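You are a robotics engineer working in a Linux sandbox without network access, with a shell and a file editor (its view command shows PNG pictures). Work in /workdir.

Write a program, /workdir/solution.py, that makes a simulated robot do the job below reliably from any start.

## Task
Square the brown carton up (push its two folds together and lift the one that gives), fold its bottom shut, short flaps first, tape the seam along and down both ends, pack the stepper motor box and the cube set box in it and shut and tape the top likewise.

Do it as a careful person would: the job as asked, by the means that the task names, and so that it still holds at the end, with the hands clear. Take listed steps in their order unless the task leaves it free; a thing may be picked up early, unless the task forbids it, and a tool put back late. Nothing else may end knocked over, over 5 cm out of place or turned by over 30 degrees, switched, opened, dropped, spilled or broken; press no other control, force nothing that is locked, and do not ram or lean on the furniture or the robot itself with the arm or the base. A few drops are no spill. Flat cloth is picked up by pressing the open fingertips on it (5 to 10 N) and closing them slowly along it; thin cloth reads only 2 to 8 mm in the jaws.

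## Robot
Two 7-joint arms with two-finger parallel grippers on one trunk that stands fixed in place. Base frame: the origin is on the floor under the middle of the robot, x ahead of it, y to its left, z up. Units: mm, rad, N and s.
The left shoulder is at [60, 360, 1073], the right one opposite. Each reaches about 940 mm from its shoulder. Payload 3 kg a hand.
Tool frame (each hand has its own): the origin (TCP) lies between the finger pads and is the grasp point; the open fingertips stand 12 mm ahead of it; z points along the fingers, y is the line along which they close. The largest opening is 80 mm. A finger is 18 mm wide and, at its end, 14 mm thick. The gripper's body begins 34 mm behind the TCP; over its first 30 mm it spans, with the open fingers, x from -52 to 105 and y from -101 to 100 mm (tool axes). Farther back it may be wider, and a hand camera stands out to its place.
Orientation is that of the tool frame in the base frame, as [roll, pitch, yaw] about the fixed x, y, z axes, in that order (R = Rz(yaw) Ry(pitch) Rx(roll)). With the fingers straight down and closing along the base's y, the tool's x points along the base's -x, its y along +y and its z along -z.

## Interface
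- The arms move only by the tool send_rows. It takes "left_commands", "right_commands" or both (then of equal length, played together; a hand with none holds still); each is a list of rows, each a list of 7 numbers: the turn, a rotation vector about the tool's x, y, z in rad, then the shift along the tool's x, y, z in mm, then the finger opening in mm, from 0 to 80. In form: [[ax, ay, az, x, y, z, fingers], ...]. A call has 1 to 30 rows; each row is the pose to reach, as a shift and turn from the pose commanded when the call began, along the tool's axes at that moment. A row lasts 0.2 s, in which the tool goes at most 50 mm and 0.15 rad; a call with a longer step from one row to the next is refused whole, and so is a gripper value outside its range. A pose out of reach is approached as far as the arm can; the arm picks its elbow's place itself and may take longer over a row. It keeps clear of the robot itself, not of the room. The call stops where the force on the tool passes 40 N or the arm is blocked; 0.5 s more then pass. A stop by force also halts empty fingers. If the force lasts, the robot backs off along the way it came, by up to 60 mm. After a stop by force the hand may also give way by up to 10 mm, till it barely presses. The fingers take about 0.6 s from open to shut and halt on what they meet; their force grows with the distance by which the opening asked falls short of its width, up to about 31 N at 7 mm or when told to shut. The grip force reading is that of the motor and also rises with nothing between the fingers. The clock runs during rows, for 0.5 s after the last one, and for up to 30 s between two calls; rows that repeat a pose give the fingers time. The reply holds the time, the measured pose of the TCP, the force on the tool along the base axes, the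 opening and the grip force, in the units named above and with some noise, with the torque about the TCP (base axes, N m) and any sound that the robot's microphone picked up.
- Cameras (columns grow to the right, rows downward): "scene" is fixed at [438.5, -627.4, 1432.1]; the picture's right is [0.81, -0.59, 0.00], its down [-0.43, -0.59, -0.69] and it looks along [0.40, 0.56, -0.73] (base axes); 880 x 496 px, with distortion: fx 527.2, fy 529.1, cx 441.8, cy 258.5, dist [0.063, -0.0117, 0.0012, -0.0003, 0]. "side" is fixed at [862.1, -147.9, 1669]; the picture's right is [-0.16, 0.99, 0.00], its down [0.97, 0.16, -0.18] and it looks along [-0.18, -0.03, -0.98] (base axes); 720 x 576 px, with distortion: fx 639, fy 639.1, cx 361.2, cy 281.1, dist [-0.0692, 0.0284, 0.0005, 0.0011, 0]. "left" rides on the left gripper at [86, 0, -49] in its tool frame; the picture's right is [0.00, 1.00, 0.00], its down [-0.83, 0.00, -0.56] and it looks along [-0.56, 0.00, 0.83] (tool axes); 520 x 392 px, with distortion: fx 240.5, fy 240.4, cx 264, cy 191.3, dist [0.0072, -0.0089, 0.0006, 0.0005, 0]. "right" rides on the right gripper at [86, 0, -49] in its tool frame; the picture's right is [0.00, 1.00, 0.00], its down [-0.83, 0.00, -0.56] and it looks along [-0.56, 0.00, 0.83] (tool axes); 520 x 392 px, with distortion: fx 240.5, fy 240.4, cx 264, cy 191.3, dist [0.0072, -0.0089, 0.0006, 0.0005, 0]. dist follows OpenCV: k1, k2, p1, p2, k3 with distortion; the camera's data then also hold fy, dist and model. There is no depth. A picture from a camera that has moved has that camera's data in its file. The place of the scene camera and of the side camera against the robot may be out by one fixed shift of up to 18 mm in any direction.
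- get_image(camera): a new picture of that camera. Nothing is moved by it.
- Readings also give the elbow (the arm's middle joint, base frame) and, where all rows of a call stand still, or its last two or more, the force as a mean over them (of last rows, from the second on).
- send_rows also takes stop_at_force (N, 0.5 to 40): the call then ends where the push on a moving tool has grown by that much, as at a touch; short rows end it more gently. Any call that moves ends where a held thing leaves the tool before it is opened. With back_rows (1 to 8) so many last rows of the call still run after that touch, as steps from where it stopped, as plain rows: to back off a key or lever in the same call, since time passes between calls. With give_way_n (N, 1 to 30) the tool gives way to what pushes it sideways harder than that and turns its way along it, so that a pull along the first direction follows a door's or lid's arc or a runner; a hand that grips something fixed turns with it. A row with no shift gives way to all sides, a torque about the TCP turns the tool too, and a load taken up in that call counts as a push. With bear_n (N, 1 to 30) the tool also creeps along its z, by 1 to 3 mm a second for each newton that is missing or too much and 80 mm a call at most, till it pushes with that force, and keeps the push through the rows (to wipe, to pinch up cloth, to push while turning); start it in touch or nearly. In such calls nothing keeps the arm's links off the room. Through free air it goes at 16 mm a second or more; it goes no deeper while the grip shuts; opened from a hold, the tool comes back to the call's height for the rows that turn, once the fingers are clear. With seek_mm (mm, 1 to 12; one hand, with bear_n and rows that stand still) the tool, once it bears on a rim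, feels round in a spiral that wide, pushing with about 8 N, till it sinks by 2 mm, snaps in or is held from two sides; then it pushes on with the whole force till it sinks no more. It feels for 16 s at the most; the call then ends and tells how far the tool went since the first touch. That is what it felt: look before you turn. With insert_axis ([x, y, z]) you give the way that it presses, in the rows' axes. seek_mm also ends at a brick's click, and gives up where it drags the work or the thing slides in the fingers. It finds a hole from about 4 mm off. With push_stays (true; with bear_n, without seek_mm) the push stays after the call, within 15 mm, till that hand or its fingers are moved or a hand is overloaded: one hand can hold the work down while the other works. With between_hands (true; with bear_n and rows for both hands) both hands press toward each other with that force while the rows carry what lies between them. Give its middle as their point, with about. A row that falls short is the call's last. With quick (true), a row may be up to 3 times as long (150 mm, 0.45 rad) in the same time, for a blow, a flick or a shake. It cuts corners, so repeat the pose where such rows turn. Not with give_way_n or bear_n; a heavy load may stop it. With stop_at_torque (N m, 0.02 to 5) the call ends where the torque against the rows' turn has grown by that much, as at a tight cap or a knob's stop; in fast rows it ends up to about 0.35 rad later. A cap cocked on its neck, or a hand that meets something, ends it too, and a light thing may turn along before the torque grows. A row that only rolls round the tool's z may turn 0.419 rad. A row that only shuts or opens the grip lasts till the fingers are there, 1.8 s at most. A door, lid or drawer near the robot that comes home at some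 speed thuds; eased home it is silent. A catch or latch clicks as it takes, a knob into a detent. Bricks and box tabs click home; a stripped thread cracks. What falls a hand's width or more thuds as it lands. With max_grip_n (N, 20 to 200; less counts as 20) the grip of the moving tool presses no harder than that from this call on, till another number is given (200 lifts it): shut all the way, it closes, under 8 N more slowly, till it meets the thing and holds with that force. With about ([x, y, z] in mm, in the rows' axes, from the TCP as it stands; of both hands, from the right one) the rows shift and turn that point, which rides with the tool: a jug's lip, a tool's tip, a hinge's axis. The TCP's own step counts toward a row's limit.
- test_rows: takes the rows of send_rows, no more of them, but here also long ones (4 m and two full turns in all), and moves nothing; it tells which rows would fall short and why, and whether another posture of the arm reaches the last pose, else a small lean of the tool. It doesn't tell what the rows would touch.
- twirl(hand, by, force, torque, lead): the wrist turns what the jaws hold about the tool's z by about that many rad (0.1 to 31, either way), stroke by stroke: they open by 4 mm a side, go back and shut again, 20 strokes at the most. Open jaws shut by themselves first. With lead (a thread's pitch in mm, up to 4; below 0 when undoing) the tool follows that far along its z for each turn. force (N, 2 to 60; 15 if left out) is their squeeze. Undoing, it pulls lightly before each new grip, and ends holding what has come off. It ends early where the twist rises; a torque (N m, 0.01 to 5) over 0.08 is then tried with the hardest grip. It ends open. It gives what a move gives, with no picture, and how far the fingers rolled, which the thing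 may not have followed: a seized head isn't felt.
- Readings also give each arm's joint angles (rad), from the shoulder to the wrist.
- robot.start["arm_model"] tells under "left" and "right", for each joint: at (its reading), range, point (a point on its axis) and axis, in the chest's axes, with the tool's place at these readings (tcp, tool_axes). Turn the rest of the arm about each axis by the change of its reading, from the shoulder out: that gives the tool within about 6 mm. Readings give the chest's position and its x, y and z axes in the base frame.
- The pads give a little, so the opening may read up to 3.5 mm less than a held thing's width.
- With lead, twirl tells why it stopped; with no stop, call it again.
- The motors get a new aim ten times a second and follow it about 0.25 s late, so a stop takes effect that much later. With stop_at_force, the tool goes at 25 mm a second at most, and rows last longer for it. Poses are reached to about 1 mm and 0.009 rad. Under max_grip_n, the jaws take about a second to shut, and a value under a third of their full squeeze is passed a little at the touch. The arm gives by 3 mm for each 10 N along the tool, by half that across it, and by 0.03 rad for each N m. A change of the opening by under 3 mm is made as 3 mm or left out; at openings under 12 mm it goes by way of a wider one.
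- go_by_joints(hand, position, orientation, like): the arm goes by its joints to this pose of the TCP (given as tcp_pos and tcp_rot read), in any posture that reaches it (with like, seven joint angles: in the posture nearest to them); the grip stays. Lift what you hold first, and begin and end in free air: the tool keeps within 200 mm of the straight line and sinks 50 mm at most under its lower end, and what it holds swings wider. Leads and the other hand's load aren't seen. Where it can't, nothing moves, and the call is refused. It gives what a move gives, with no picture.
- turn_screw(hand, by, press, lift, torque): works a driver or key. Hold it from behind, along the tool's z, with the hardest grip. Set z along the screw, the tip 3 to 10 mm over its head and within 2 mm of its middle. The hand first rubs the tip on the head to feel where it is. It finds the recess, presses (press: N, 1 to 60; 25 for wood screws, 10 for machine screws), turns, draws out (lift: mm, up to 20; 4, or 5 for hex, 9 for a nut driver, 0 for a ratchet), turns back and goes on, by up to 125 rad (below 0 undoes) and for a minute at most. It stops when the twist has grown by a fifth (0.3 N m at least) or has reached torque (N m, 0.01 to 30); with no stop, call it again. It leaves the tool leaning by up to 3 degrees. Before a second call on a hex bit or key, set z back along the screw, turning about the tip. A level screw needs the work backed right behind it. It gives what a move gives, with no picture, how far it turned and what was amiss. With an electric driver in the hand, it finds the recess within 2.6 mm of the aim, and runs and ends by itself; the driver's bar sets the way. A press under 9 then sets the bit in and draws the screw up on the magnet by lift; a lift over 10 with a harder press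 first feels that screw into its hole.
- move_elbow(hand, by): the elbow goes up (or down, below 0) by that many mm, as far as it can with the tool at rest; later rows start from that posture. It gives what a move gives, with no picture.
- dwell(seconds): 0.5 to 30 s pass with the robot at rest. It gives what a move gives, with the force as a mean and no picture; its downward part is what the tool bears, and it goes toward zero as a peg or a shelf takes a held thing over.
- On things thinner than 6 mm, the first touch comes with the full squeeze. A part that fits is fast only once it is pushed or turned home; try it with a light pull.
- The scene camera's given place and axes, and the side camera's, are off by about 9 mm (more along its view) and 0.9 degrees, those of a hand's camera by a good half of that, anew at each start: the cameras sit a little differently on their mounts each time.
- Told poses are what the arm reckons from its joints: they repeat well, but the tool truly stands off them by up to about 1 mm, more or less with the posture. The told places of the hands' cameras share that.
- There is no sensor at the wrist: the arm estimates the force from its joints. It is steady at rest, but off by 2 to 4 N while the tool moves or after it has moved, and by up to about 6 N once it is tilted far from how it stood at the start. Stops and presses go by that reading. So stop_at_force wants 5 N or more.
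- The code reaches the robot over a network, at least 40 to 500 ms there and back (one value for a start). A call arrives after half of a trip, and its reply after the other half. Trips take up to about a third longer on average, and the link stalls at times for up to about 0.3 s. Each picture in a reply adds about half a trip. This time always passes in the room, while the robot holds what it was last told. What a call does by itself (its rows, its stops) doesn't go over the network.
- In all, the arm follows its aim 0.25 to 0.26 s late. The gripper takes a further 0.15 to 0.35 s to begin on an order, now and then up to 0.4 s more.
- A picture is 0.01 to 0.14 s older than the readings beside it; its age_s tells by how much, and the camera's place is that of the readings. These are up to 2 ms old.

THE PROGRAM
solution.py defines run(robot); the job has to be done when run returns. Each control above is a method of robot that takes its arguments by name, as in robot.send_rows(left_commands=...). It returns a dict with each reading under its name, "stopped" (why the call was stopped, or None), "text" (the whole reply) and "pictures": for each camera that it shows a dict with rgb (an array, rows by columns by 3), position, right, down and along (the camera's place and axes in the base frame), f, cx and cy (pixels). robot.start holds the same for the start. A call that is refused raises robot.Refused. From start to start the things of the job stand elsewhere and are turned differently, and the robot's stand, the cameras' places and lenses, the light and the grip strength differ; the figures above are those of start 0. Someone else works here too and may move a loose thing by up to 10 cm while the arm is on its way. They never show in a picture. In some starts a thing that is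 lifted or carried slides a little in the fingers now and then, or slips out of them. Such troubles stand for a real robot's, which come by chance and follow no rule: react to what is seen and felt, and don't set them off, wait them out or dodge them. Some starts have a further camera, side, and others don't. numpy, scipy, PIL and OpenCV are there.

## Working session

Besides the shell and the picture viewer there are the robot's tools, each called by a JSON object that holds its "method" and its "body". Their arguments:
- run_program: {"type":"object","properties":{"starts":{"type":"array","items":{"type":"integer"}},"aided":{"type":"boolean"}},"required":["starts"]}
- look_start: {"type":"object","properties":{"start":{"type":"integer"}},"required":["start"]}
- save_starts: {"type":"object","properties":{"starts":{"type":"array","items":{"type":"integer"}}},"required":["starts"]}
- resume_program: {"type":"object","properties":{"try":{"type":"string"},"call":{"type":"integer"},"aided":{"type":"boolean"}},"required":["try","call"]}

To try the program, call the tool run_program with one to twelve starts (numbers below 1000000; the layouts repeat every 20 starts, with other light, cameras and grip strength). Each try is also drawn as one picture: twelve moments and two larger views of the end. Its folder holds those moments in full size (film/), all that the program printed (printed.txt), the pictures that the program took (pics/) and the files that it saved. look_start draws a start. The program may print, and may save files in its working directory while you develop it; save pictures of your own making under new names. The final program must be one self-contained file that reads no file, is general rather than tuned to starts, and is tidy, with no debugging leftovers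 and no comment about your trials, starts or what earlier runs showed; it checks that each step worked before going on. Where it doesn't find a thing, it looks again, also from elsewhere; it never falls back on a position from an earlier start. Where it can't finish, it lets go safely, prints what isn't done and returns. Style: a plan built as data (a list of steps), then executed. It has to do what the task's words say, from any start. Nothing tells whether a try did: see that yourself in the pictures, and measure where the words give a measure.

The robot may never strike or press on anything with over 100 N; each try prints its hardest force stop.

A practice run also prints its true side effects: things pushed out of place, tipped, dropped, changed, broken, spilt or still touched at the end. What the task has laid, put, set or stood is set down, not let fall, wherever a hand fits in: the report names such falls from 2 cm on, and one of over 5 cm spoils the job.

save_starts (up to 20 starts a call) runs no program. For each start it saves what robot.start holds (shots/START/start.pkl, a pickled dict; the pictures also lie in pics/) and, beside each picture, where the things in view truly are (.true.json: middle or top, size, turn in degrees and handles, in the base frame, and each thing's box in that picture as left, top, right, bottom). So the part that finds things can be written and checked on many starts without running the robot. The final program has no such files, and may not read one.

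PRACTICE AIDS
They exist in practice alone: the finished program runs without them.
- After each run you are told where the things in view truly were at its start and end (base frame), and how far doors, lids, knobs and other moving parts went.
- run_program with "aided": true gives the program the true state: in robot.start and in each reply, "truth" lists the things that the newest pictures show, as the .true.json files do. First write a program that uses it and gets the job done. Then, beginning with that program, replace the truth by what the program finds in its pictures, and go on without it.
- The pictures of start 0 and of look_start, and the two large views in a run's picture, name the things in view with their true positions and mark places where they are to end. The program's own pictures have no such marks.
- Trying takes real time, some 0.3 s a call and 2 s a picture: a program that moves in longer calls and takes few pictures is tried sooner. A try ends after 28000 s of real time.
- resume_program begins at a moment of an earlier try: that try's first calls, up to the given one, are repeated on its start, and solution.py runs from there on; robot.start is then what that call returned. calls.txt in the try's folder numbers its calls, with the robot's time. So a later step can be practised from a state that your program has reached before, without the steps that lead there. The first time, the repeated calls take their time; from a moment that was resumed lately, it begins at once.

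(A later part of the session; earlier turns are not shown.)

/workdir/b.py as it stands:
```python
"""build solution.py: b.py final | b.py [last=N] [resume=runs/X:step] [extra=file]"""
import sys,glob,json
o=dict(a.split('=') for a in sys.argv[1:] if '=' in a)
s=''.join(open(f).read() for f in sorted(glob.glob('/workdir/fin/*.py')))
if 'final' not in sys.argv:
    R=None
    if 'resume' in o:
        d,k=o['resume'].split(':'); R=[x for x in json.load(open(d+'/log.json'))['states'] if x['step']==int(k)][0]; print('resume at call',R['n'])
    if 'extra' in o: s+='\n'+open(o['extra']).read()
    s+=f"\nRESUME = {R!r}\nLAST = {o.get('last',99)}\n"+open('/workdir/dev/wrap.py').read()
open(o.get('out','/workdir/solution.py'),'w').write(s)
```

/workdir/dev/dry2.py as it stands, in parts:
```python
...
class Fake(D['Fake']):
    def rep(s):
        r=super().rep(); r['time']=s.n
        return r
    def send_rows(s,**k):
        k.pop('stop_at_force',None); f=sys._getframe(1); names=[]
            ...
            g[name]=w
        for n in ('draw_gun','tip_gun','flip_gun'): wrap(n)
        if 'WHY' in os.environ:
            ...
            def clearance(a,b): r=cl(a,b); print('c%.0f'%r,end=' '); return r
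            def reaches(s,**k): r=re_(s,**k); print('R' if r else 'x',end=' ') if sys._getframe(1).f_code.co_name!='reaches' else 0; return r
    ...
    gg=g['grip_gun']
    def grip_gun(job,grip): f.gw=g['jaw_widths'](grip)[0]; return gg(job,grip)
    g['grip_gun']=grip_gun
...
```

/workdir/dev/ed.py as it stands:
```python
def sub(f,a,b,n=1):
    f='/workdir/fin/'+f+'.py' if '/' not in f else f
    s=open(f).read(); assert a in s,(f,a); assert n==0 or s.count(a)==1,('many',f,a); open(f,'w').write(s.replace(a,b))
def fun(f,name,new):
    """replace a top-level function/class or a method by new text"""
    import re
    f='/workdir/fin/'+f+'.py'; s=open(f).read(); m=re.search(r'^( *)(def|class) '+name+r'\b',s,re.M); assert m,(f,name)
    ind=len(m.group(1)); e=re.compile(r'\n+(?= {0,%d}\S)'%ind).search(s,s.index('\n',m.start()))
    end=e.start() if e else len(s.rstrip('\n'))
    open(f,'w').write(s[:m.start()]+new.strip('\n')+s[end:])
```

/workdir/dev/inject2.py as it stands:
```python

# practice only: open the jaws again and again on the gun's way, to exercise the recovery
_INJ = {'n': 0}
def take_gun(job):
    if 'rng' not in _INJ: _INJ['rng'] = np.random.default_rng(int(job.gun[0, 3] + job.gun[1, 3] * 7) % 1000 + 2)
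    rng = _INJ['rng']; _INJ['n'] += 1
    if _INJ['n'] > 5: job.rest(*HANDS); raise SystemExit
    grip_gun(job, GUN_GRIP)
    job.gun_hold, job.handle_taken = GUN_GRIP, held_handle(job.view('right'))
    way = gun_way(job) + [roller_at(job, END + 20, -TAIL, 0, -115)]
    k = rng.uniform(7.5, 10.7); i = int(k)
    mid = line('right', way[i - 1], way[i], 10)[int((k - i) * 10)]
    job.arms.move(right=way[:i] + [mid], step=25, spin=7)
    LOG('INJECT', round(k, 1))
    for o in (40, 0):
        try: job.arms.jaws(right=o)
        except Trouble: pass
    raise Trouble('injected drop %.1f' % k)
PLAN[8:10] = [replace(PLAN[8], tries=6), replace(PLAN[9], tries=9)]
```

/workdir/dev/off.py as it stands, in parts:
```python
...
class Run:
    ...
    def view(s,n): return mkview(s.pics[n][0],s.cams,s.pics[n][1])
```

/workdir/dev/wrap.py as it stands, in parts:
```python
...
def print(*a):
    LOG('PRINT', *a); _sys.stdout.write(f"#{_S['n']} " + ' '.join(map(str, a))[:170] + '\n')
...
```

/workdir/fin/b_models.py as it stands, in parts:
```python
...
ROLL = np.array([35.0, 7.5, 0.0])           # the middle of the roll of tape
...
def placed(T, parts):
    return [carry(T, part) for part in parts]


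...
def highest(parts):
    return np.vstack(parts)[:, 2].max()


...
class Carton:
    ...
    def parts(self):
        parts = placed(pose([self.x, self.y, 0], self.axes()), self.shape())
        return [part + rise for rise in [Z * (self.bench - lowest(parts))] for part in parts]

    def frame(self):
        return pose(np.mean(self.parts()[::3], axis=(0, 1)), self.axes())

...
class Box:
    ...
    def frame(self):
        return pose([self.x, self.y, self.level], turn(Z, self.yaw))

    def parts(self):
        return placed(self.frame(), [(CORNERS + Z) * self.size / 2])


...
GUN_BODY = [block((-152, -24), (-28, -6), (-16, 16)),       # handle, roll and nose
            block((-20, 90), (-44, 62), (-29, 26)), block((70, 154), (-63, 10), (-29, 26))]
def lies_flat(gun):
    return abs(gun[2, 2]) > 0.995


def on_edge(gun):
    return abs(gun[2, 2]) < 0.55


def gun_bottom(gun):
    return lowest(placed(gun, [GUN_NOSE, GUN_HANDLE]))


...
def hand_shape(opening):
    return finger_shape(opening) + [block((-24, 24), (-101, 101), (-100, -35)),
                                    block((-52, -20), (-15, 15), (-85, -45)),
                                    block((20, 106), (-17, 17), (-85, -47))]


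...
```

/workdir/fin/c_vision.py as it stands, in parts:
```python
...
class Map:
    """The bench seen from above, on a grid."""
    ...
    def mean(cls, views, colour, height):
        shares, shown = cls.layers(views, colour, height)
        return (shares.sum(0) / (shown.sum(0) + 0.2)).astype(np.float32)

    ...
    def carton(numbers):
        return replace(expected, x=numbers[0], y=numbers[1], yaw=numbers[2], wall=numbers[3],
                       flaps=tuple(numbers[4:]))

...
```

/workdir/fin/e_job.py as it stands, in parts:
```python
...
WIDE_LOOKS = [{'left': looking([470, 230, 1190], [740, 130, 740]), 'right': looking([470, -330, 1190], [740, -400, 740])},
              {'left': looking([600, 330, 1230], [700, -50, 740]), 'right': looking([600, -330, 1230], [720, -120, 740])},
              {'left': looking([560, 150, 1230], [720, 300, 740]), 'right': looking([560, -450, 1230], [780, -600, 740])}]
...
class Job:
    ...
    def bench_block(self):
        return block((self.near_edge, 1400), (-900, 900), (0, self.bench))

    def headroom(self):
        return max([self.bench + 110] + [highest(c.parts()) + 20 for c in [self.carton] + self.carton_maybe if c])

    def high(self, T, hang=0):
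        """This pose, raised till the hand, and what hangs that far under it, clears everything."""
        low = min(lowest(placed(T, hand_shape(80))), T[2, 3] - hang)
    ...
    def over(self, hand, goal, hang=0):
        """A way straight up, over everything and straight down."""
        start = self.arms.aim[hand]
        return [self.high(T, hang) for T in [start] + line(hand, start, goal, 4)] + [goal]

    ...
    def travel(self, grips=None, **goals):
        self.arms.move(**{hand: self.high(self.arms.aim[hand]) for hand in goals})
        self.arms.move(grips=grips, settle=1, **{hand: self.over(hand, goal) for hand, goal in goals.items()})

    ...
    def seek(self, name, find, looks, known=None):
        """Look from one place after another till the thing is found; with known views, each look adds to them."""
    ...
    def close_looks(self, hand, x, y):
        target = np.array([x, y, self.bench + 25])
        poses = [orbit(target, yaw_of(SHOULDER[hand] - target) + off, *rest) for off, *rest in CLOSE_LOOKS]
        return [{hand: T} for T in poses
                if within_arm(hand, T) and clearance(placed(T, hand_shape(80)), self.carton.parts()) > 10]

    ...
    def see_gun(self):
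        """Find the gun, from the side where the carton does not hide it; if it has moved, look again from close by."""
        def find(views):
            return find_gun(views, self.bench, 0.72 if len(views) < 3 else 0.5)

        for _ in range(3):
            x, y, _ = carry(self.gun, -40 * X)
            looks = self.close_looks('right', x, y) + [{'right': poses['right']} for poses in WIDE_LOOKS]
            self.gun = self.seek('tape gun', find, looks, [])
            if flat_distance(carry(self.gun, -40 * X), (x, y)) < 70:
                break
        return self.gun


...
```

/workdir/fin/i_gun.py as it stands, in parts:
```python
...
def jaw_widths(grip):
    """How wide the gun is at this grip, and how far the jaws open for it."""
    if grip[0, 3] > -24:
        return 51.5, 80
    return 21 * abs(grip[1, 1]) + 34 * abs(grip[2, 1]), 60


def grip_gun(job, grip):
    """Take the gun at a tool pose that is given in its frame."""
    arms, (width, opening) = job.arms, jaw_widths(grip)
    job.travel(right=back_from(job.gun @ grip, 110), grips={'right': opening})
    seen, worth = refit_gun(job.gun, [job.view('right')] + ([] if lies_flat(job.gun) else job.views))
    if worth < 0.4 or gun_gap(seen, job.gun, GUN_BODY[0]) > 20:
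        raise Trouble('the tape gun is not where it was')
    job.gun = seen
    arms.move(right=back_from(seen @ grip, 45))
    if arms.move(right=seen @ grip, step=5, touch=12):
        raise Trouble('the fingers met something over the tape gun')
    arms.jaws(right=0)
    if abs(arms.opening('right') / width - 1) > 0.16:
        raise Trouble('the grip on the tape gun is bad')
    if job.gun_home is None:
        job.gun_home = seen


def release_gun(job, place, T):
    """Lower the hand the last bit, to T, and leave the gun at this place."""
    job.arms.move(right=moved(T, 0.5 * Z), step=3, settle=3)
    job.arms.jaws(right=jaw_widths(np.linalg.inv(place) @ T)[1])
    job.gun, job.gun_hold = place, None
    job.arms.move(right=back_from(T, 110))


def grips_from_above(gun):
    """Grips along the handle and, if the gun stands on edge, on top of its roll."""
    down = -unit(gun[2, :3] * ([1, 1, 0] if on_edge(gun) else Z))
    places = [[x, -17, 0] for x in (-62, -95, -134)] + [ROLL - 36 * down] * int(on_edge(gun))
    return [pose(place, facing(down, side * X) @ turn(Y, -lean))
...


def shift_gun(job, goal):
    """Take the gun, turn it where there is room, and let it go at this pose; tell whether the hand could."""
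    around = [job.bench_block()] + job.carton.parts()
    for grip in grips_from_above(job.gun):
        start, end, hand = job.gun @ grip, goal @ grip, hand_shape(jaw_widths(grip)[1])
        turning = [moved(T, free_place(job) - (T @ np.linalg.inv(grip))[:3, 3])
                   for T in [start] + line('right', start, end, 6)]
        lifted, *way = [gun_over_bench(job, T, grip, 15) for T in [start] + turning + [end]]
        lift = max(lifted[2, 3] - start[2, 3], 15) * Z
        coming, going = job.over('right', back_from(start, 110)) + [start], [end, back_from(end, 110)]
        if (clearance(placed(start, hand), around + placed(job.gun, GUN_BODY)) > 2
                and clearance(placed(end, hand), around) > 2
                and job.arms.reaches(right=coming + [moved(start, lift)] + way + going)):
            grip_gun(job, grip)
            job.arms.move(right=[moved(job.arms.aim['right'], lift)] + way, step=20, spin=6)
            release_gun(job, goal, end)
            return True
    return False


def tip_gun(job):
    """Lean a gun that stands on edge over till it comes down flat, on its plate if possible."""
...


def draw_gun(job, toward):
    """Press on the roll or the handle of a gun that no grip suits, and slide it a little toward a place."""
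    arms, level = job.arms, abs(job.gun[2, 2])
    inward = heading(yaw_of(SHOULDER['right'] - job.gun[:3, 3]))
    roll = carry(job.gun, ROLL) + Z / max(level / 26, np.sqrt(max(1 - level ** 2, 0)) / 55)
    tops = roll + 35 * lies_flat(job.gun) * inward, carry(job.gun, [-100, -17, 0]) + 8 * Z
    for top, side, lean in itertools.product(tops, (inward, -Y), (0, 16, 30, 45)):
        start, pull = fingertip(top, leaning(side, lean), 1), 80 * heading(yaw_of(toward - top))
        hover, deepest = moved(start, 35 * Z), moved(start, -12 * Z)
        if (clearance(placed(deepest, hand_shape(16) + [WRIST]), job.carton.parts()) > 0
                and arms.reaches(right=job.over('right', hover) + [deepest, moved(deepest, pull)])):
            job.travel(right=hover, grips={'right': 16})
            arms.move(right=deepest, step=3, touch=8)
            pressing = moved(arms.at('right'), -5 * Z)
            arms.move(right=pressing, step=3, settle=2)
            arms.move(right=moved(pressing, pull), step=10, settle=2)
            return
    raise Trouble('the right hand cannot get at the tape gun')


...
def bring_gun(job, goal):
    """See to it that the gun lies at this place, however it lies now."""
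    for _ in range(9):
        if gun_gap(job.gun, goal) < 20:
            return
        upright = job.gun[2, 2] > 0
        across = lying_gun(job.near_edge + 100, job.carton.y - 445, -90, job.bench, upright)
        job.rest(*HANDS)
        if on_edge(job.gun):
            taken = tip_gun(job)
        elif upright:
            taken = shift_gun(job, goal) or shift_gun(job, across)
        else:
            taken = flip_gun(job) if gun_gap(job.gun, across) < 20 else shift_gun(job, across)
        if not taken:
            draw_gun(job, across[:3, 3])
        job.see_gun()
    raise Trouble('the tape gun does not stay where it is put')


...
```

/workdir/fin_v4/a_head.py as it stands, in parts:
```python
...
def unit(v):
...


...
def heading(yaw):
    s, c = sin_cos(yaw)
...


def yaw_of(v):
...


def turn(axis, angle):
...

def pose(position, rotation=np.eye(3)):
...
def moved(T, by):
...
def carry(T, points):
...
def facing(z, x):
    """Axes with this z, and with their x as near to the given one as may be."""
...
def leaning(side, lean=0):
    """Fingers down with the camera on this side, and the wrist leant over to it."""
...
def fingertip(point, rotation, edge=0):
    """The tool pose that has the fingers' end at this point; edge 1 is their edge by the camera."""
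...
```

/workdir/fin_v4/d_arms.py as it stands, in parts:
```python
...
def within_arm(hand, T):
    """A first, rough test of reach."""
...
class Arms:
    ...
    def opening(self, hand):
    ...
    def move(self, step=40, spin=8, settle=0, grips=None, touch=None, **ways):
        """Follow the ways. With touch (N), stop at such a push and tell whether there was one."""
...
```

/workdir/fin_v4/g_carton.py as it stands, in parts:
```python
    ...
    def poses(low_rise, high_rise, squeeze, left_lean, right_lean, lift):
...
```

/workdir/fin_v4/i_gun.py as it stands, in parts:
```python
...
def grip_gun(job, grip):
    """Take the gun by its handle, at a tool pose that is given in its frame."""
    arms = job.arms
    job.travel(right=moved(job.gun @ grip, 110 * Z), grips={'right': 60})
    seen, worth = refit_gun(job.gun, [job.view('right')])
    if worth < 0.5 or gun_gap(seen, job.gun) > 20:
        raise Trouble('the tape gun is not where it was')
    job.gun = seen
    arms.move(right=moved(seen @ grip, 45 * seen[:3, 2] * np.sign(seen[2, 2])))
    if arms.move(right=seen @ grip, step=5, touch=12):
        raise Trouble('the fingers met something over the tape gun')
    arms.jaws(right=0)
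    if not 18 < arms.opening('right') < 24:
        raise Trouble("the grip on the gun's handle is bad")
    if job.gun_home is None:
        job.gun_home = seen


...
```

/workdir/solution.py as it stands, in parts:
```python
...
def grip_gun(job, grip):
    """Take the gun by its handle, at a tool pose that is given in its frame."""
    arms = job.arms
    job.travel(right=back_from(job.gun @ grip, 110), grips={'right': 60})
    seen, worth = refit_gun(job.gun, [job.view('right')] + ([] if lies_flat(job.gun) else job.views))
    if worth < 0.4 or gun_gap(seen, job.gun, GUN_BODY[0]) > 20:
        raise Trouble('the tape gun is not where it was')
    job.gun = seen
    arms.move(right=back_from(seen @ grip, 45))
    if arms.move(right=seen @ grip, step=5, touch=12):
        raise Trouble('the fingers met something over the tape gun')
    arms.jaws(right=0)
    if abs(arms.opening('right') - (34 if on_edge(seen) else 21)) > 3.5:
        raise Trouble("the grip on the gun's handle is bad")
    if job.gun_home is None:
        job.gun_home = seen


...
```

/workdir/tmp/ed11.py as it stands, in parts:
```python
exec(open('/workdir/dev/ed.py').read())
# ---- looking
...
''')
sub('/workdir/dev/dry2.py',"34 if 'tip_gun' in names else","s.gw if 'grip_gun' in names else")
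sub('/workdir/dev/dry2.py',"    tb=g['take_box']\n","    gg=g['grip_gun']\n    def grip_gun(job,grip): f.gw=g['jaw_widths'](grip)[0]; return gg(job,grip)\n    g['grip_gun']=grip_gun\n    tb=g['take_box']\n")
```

View /workdir/tmp/m.png

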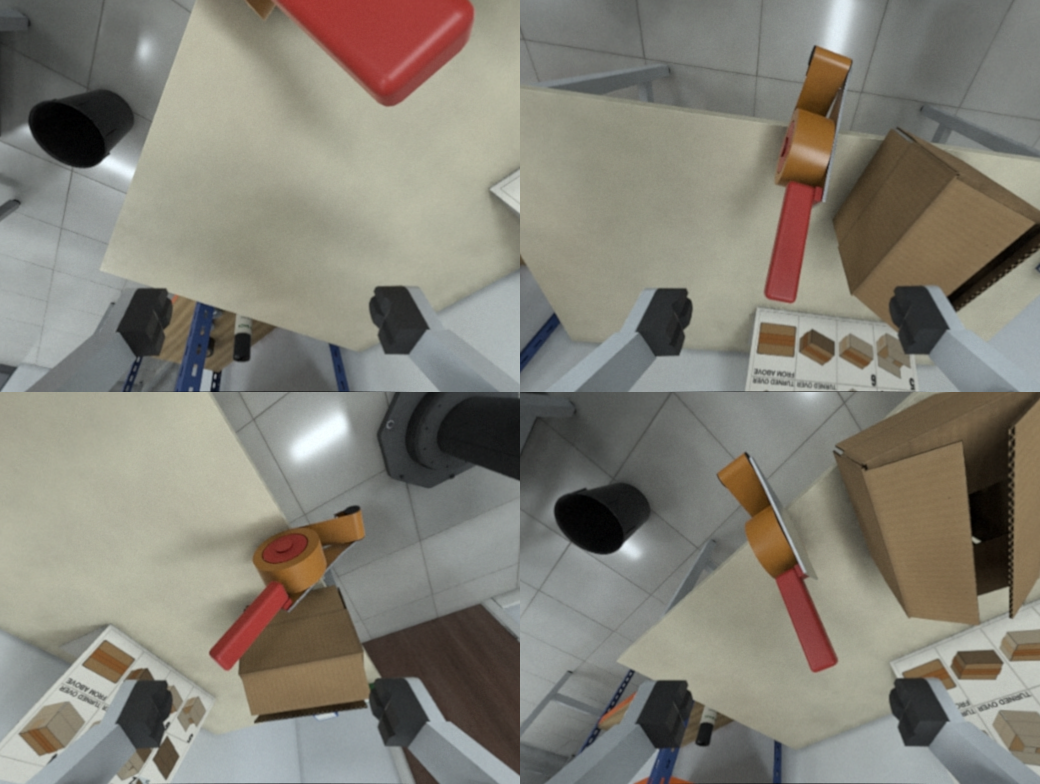

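```bash
cd /workdir && cat > tmp/f3.py <<'EOF'
exec(open('/workdir/dev/off.py').read())
ims=[]
for s in (20,24,27,39):
    R=Run(f'047_start{s}'); ns=[n for n in sorted(R.pics) if 'right' in R.pics[n][0] and R.pics[n][1]>70][:70]
    vs=[R.view(n) for n in ns]; m=Map.mean(vs,'bench',740)>0.5
    rows=m[(Map.xs>610)&(Map.xs<700)]; print(s,'right',np.median(Map.ys[rows.argmax(1)]),'left',np.median(Map.ys[::-1][rows[:,::-1].argmax(1)]))
EOF
python tmp/f3.py
```

```text
20 right -850.0 left -145.0
24 right -800.0 left 315.0
27 right -800.0 left -150.0
39 right -845.0 left 345.0
```

```bash
cd /workdir && cat > tmp/ed12.py <<'EOF'
exec(open('/workdir/dev/ed.py').read())
s=open('/workdir/fin/i_gun.py').read()
import re
s=re.sub(r'def jaw_widths\(grip\):.*?\n\n\n','',s,1,re.S); s=re.sub(r'def grips_from_above\(gun\):.*?\n\n\n','',s,1,re.S)
open('/workdir/fin/i_gun.py','w').write(s)
sub('i_gun','''    """Take the gun at a tool pose that is given in its frame."""
    arms, (width, opening) = job.arms, jaw_widths(grip)''','''    """Take the gun by its handle, at a tool pose that is given in its frame."""
    arms = job.arms''')
sub('i_gun',"grips={'right': opening}","grips={'right': 60}")
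sub('i_gun','''abs(arms.opening('right') / width - 1) > 0.16''','''abs(arms.opening('right') - (34 if on_edge(seen) else 21)) > 3.5''')
sub('i_gun',"jaw_widths(np.linalg.inv(place) @ T)[1]","60")
sub('i_gun','''    around = [job.bench_block()] + job.carton.parts()
    for grip in grips_from_above(job.gun):
        start, end, hand = job.gun @ grip, goal @ grip, hand_shape(jaw_widths(grip)[1])
''','''    down = -unit(job.gun[2, :3] * ([1, 1, 0] if on_edge(job.gun) else Z))
    around, hand = [job.bench_block()] + job.carton.parts(), hand_shape(60)
    for x, (side, lean) in itertools.product((-62, -95, -134), ((-1, 10), (1, 0), (1, -20), (-1, 28), (-1, -15))):
        grip = pose([x, -17, 0], facing(down, side * X) @ turn(Y, -lean))
        start, end = job.gun @ grip, goal @ grip
''')
sub('i_gun','''def draw_gun(''','''def push_gun_over(job):
    """Push against the roll of a gun that stands on edge till it comes down on its plate; tell whether there is room."""
    way, roll = -heading(yaw_of(job.gun[:, 2])), carry(job.gun, ROLL)
    if roll[1] > job.carton.y - 300 or (roll + 100 * way)[0] < job.near_edge + 20:
        return False
    for side, lean in itertools.product((-1, 1), (0, 15)):
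        start = fingertip(roll + 33 * Z - 80 * way, leaning(side * np.cross(way, Z), lean))
        end = moved(start, 90 * way)
        if job.arms.reaches(right=job.over('right', start) + [end]):
            job.travel(right=start, grips={'right': 40})
            job.arms.move(right=end, step=6, settle=2)
            return True
    return False


def draw_gun(''')
sub('i_gun',"taken = tip_gun(job)","taken = tip_gun(job) or push_gun_over(job)")
sub('/workdir/dev/dry2.py',"f.gw=g['jaw_widths'](grip)[0]","f.gw=34 if g['on_edge'](job.gun) else 21.8")
sub('/workdir/dev/dry2.py',"('draw_gun','tip_gun','flip_gun')","('draw_gun','tip_gun','flip_gun','push_gun_over')")
sub('/workdir/dev/dry2.py',"                return r\n            g[name]=w","                if name=='push_gun_over' and r: job.gun=g['lying_gun'](*(job.gun[:2,3]-80*job.gun[:2,2]),g['yaw_of'](job.gun[:,0]),740,True)\n                return r\n            g[name]=w")
EOF
python tmp/ed12.py && DROP="779,-311,174,-90,-21 770,-283,-169,-90,-21 730,-480,-152,-90,-21 687,-279,-115,-90,-21" python dev/dry2.py 4 11 2>&1 | grep "^===\|DROP\|_gun [TF ]\|_over [TF]\|->\|Trouble\|BAD\|Error\|line" | grep -v "grip_gun\|False" | cut -c1-130; python dev/dry2.py 0 1 3 4 5 6 7 8 9 10 11 12 13 14 15 16 17 18 19 2>&1 | grep "^===\|Trouble\|BAD\|Error\|Not done\|tape\|gun" | grep -v "shut and taped" | cut -c1-150 | paste -sd' ' | cut -c1-3000
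```

```text
=== layout 4
DROP 779.0 -311.0 174.0 -90.0 -21.0
      draw_gun  [ 779. -311.  790.] 174 0.0
      push_gun_over True [ 752. -381.  790.] 174 0.0
   -> True
DROP 770.0 -283.0 -169.0 -90.0 -21.0
      draw_gun  [ 770. -283.  790.] -169 0.0
      draw_gun  [ 748. -355.  790.] -169 0.0
      tip_gun True [ 740. -440.  806.] -160 0.77
   -> True
DROP 730.0 -480.0 -152.0 -90.0 -21.0
      tip_gun True [ 740. -440.  806.] -143 0.77
   -> True
DROP 687.0 -279.0 -115.0 -90.0 -21.0
      draw_gun  [ 687. -279.  790.] -115 0.0
      tip_gun True [ 740. -440.  806.] -106 0.77
   -> True
=== layout 11
DROP 779.0 -311.0 174.0 -90.0 -21.0
      draw_gun  [ 779. -311.  790.] 174 0.0
      draw_gun  [ 733. -370.  790.] 174 0.0
      tip_gun True [ 660. -440.  806.] -177 0.77
   -> True
DROP 770.0 -283.0 -169.0 -90.0 -21.0
      draw_gun  [ 770. -283.  790.] -169 0.0
      draw_gun  [ 729. -346.  790.] -169 0.0
      tip_gun True [ 660. -440.  806.] -160 0.77
   -> True
DROP 730.0 -480.0 -152.0 -90.0 -21.0
      tip_gun True [ 660. -440.  806.] -143 0.77
   -> True
DROP 687.0 -279.0 -115.0 -90.0 -21.0
      draw_gun  [ 687. -279.  790.] -115 0.0
      tip_gun True [ 660. -440.  806.] -106 0.77
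travel look seek see_gun   #196  {} (544, 'hand', 'cam') l m0.64 [ 500.  360. 1080.] [-0.  -0.3  0.   2.4  0.   1.1 -0. ] r m0.07 
   -> True
=== layout 0 === layout 1 === layout 3 === layout 4 === layout 5 === layout 6 === layout 7 === layout 8 === layout 9 === layout 10 === layout 11 === layout 12 === layout 13 === layout 14 === layout 15 === layout 16 === layout 17 === layout 18 === layout 19/workdir/tmp/ed12.py:4: DeprecationWarning: 'count' is passed as positional argument
  s=re.sub(r'def jaw_widths\(grip\):.*?\n\n\n','',s,1,re.S); s=re.sub(r'def grips_from_above\(gun\):.*?\n\n\n','',s,1,re.S)
```

```bash
cd /workdir && cat > tmp/ed13.py <<'EOF'
exec(open('/workdir/dev/ed.py').read())
sub('i_gun',"taken = tip_gun(job) or push_gun_over(job)","taken = push_gun_over(job) or tip_gun(job)")
sub('i_gun',"way, roll = -heading(yaw_of(job.gun[:, 2])), carry(job.gun, ROLL)","way, roll = -heading(yaw_of(job.gun[:, 2])), carry(job.gun, ROLL) + 12 * heading(yaw_of(job.gun[:, 0]))")
fun('e_job','headroom','''
    def headroom(self):
        tops = [highest(carton.parts()) + 20 for carton in [self.carton] + self.carton_maybe if carton]
        return max(tops + [self.bench + (110 if self.gun is None or lies_flat(self.gun) else 240)])
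''')
sub('e_job','''        return [{hand: T} for T in poses
                if within_arm(hand, T) and clearance(placed(T, hand_shape(80)), self.carton.parts()) > 10]''','''        around = self.carton.parts() + placed(self.gun, GUN_BODY)
        return [{hand: T} for T in poses if within_arm(hand, T) and clearance(placed(T, hand_shape(80)), around) > 15]''')
sub('e_job','''        for _ in range(3):
            x, y, _ = carry(self.gun, -40 * X)
            looks = self.close_looks('right', x, y) + [{'right': poses['right']} for poses in WIDE_LOOKS]
            self.gun = self.seek('tape gun', find, looks, [])
''','''        wide = [{'right': poses['right']} for poses in WIDE_LOOKS]
        for _ in range(3):
            x, y, _ = carry(self.gun, -40 * X)
            close = self.close_looks('right', x, y)
            in_air = gun_bottom(self.gun) > self.bench + 15
            self.gun = self.seek('tape gun', find, wide + close if in_air else close + wide, [])
''')
sub('e_job','''Find the gun, from the side where the carton does not hide it; if it has moved, look again from close by."""''','''Find the gun, from the side where the carton does not hide it; if it has moved, look again.

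        One that was lost in the air may stand up anywhere, so the first looks for it are from high up."""''')
EOF
python tmp/ed13.py && DROP="779,-311,174,-90,-21 770,-283,-169,-90,-21 730,-480,-152,-90,-21 687,-279,-115,-90,-21 660,-400,150,-90,49" python dev/dry2.py 4 11 2>&1 | grep "^===\|DROP\|_gun [TF ]\|_over [TF]\|->\|Trouble\|BAD\|Error\|line" | grep -v "grip_gun\|False" | cut -c1-100 | paste -sd' ' | sed 's/  */ /g' && python b.py extra=dev/inject2.py
```

```text
=== layout 4 DROP 779.0 -311.0 174.0 -90.0 -21.0 draw_gun [ 779. -311. 790.] 174 0.0 push_gun_over True [ 752. -381. 790.] 174 0.0 -> True DROP 770.0 -283.0 -169.0 -90.0 -21.0 draw_gun [ 770. -283. 790.] -169 0.0 draw_gun [ 748. -355. 790.] -169 0.0 push_gun_over True [ 727. -427. 790.] -169 0.0 -> True DROP 730.0 -480.0 -152.0 -90.0 -21.0 push_gun_over True [ 730. -480. 790.] -152 0.0 -> True DROP 687.0 -279.0 -115.0 -90.0 -21.0 draw_gun [ 687. -279. 790.] -115 0.0 tip_gun True [ 740. -440. 806.] -106 0.77 -> True DROP 660.0 -400.0 150.0 -90.0 49.0 push_gun_over True [ 660. -400. 827.] 150 0.0 -> True === layout 11 DROP 779.0 -311.0 174.0 -90.0 -21.0 draw_gun [ 779. -311. 790.] 174 0.0 draw_gun [ 733. -370. 790.] 174 0.0 push_gun_over True [ 687. -429. 790.] 174 0.0 -> True DROP 770.0 -283.0 -169.0 -90.0 -21.0 draw_gun [ 770. -283. 790.] -169 0.0 draw_gun [ 729. -346. 790.] -169 0.0 push_gun_over True [ 689. -409. 790.] -169 0.0 -> True DROP 730.0 -480.0 -152.0 -90.0 -21.0 push_gun_over True [ 730. -480. 790.] -152 0.0 -> True DROP 687.0 -279.0 -115.0 -90.0 -21.0 draw_gun [ 687. -279. 790.] -115 0.0 push_gun_over True [ 667. -351. 790.] -115 0.0 -> True DROP 660.0 -400.0 150.0 -90.0 49.0 push_gun_over True [ 660. -400. 827.] 150 0.0 -> True
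```

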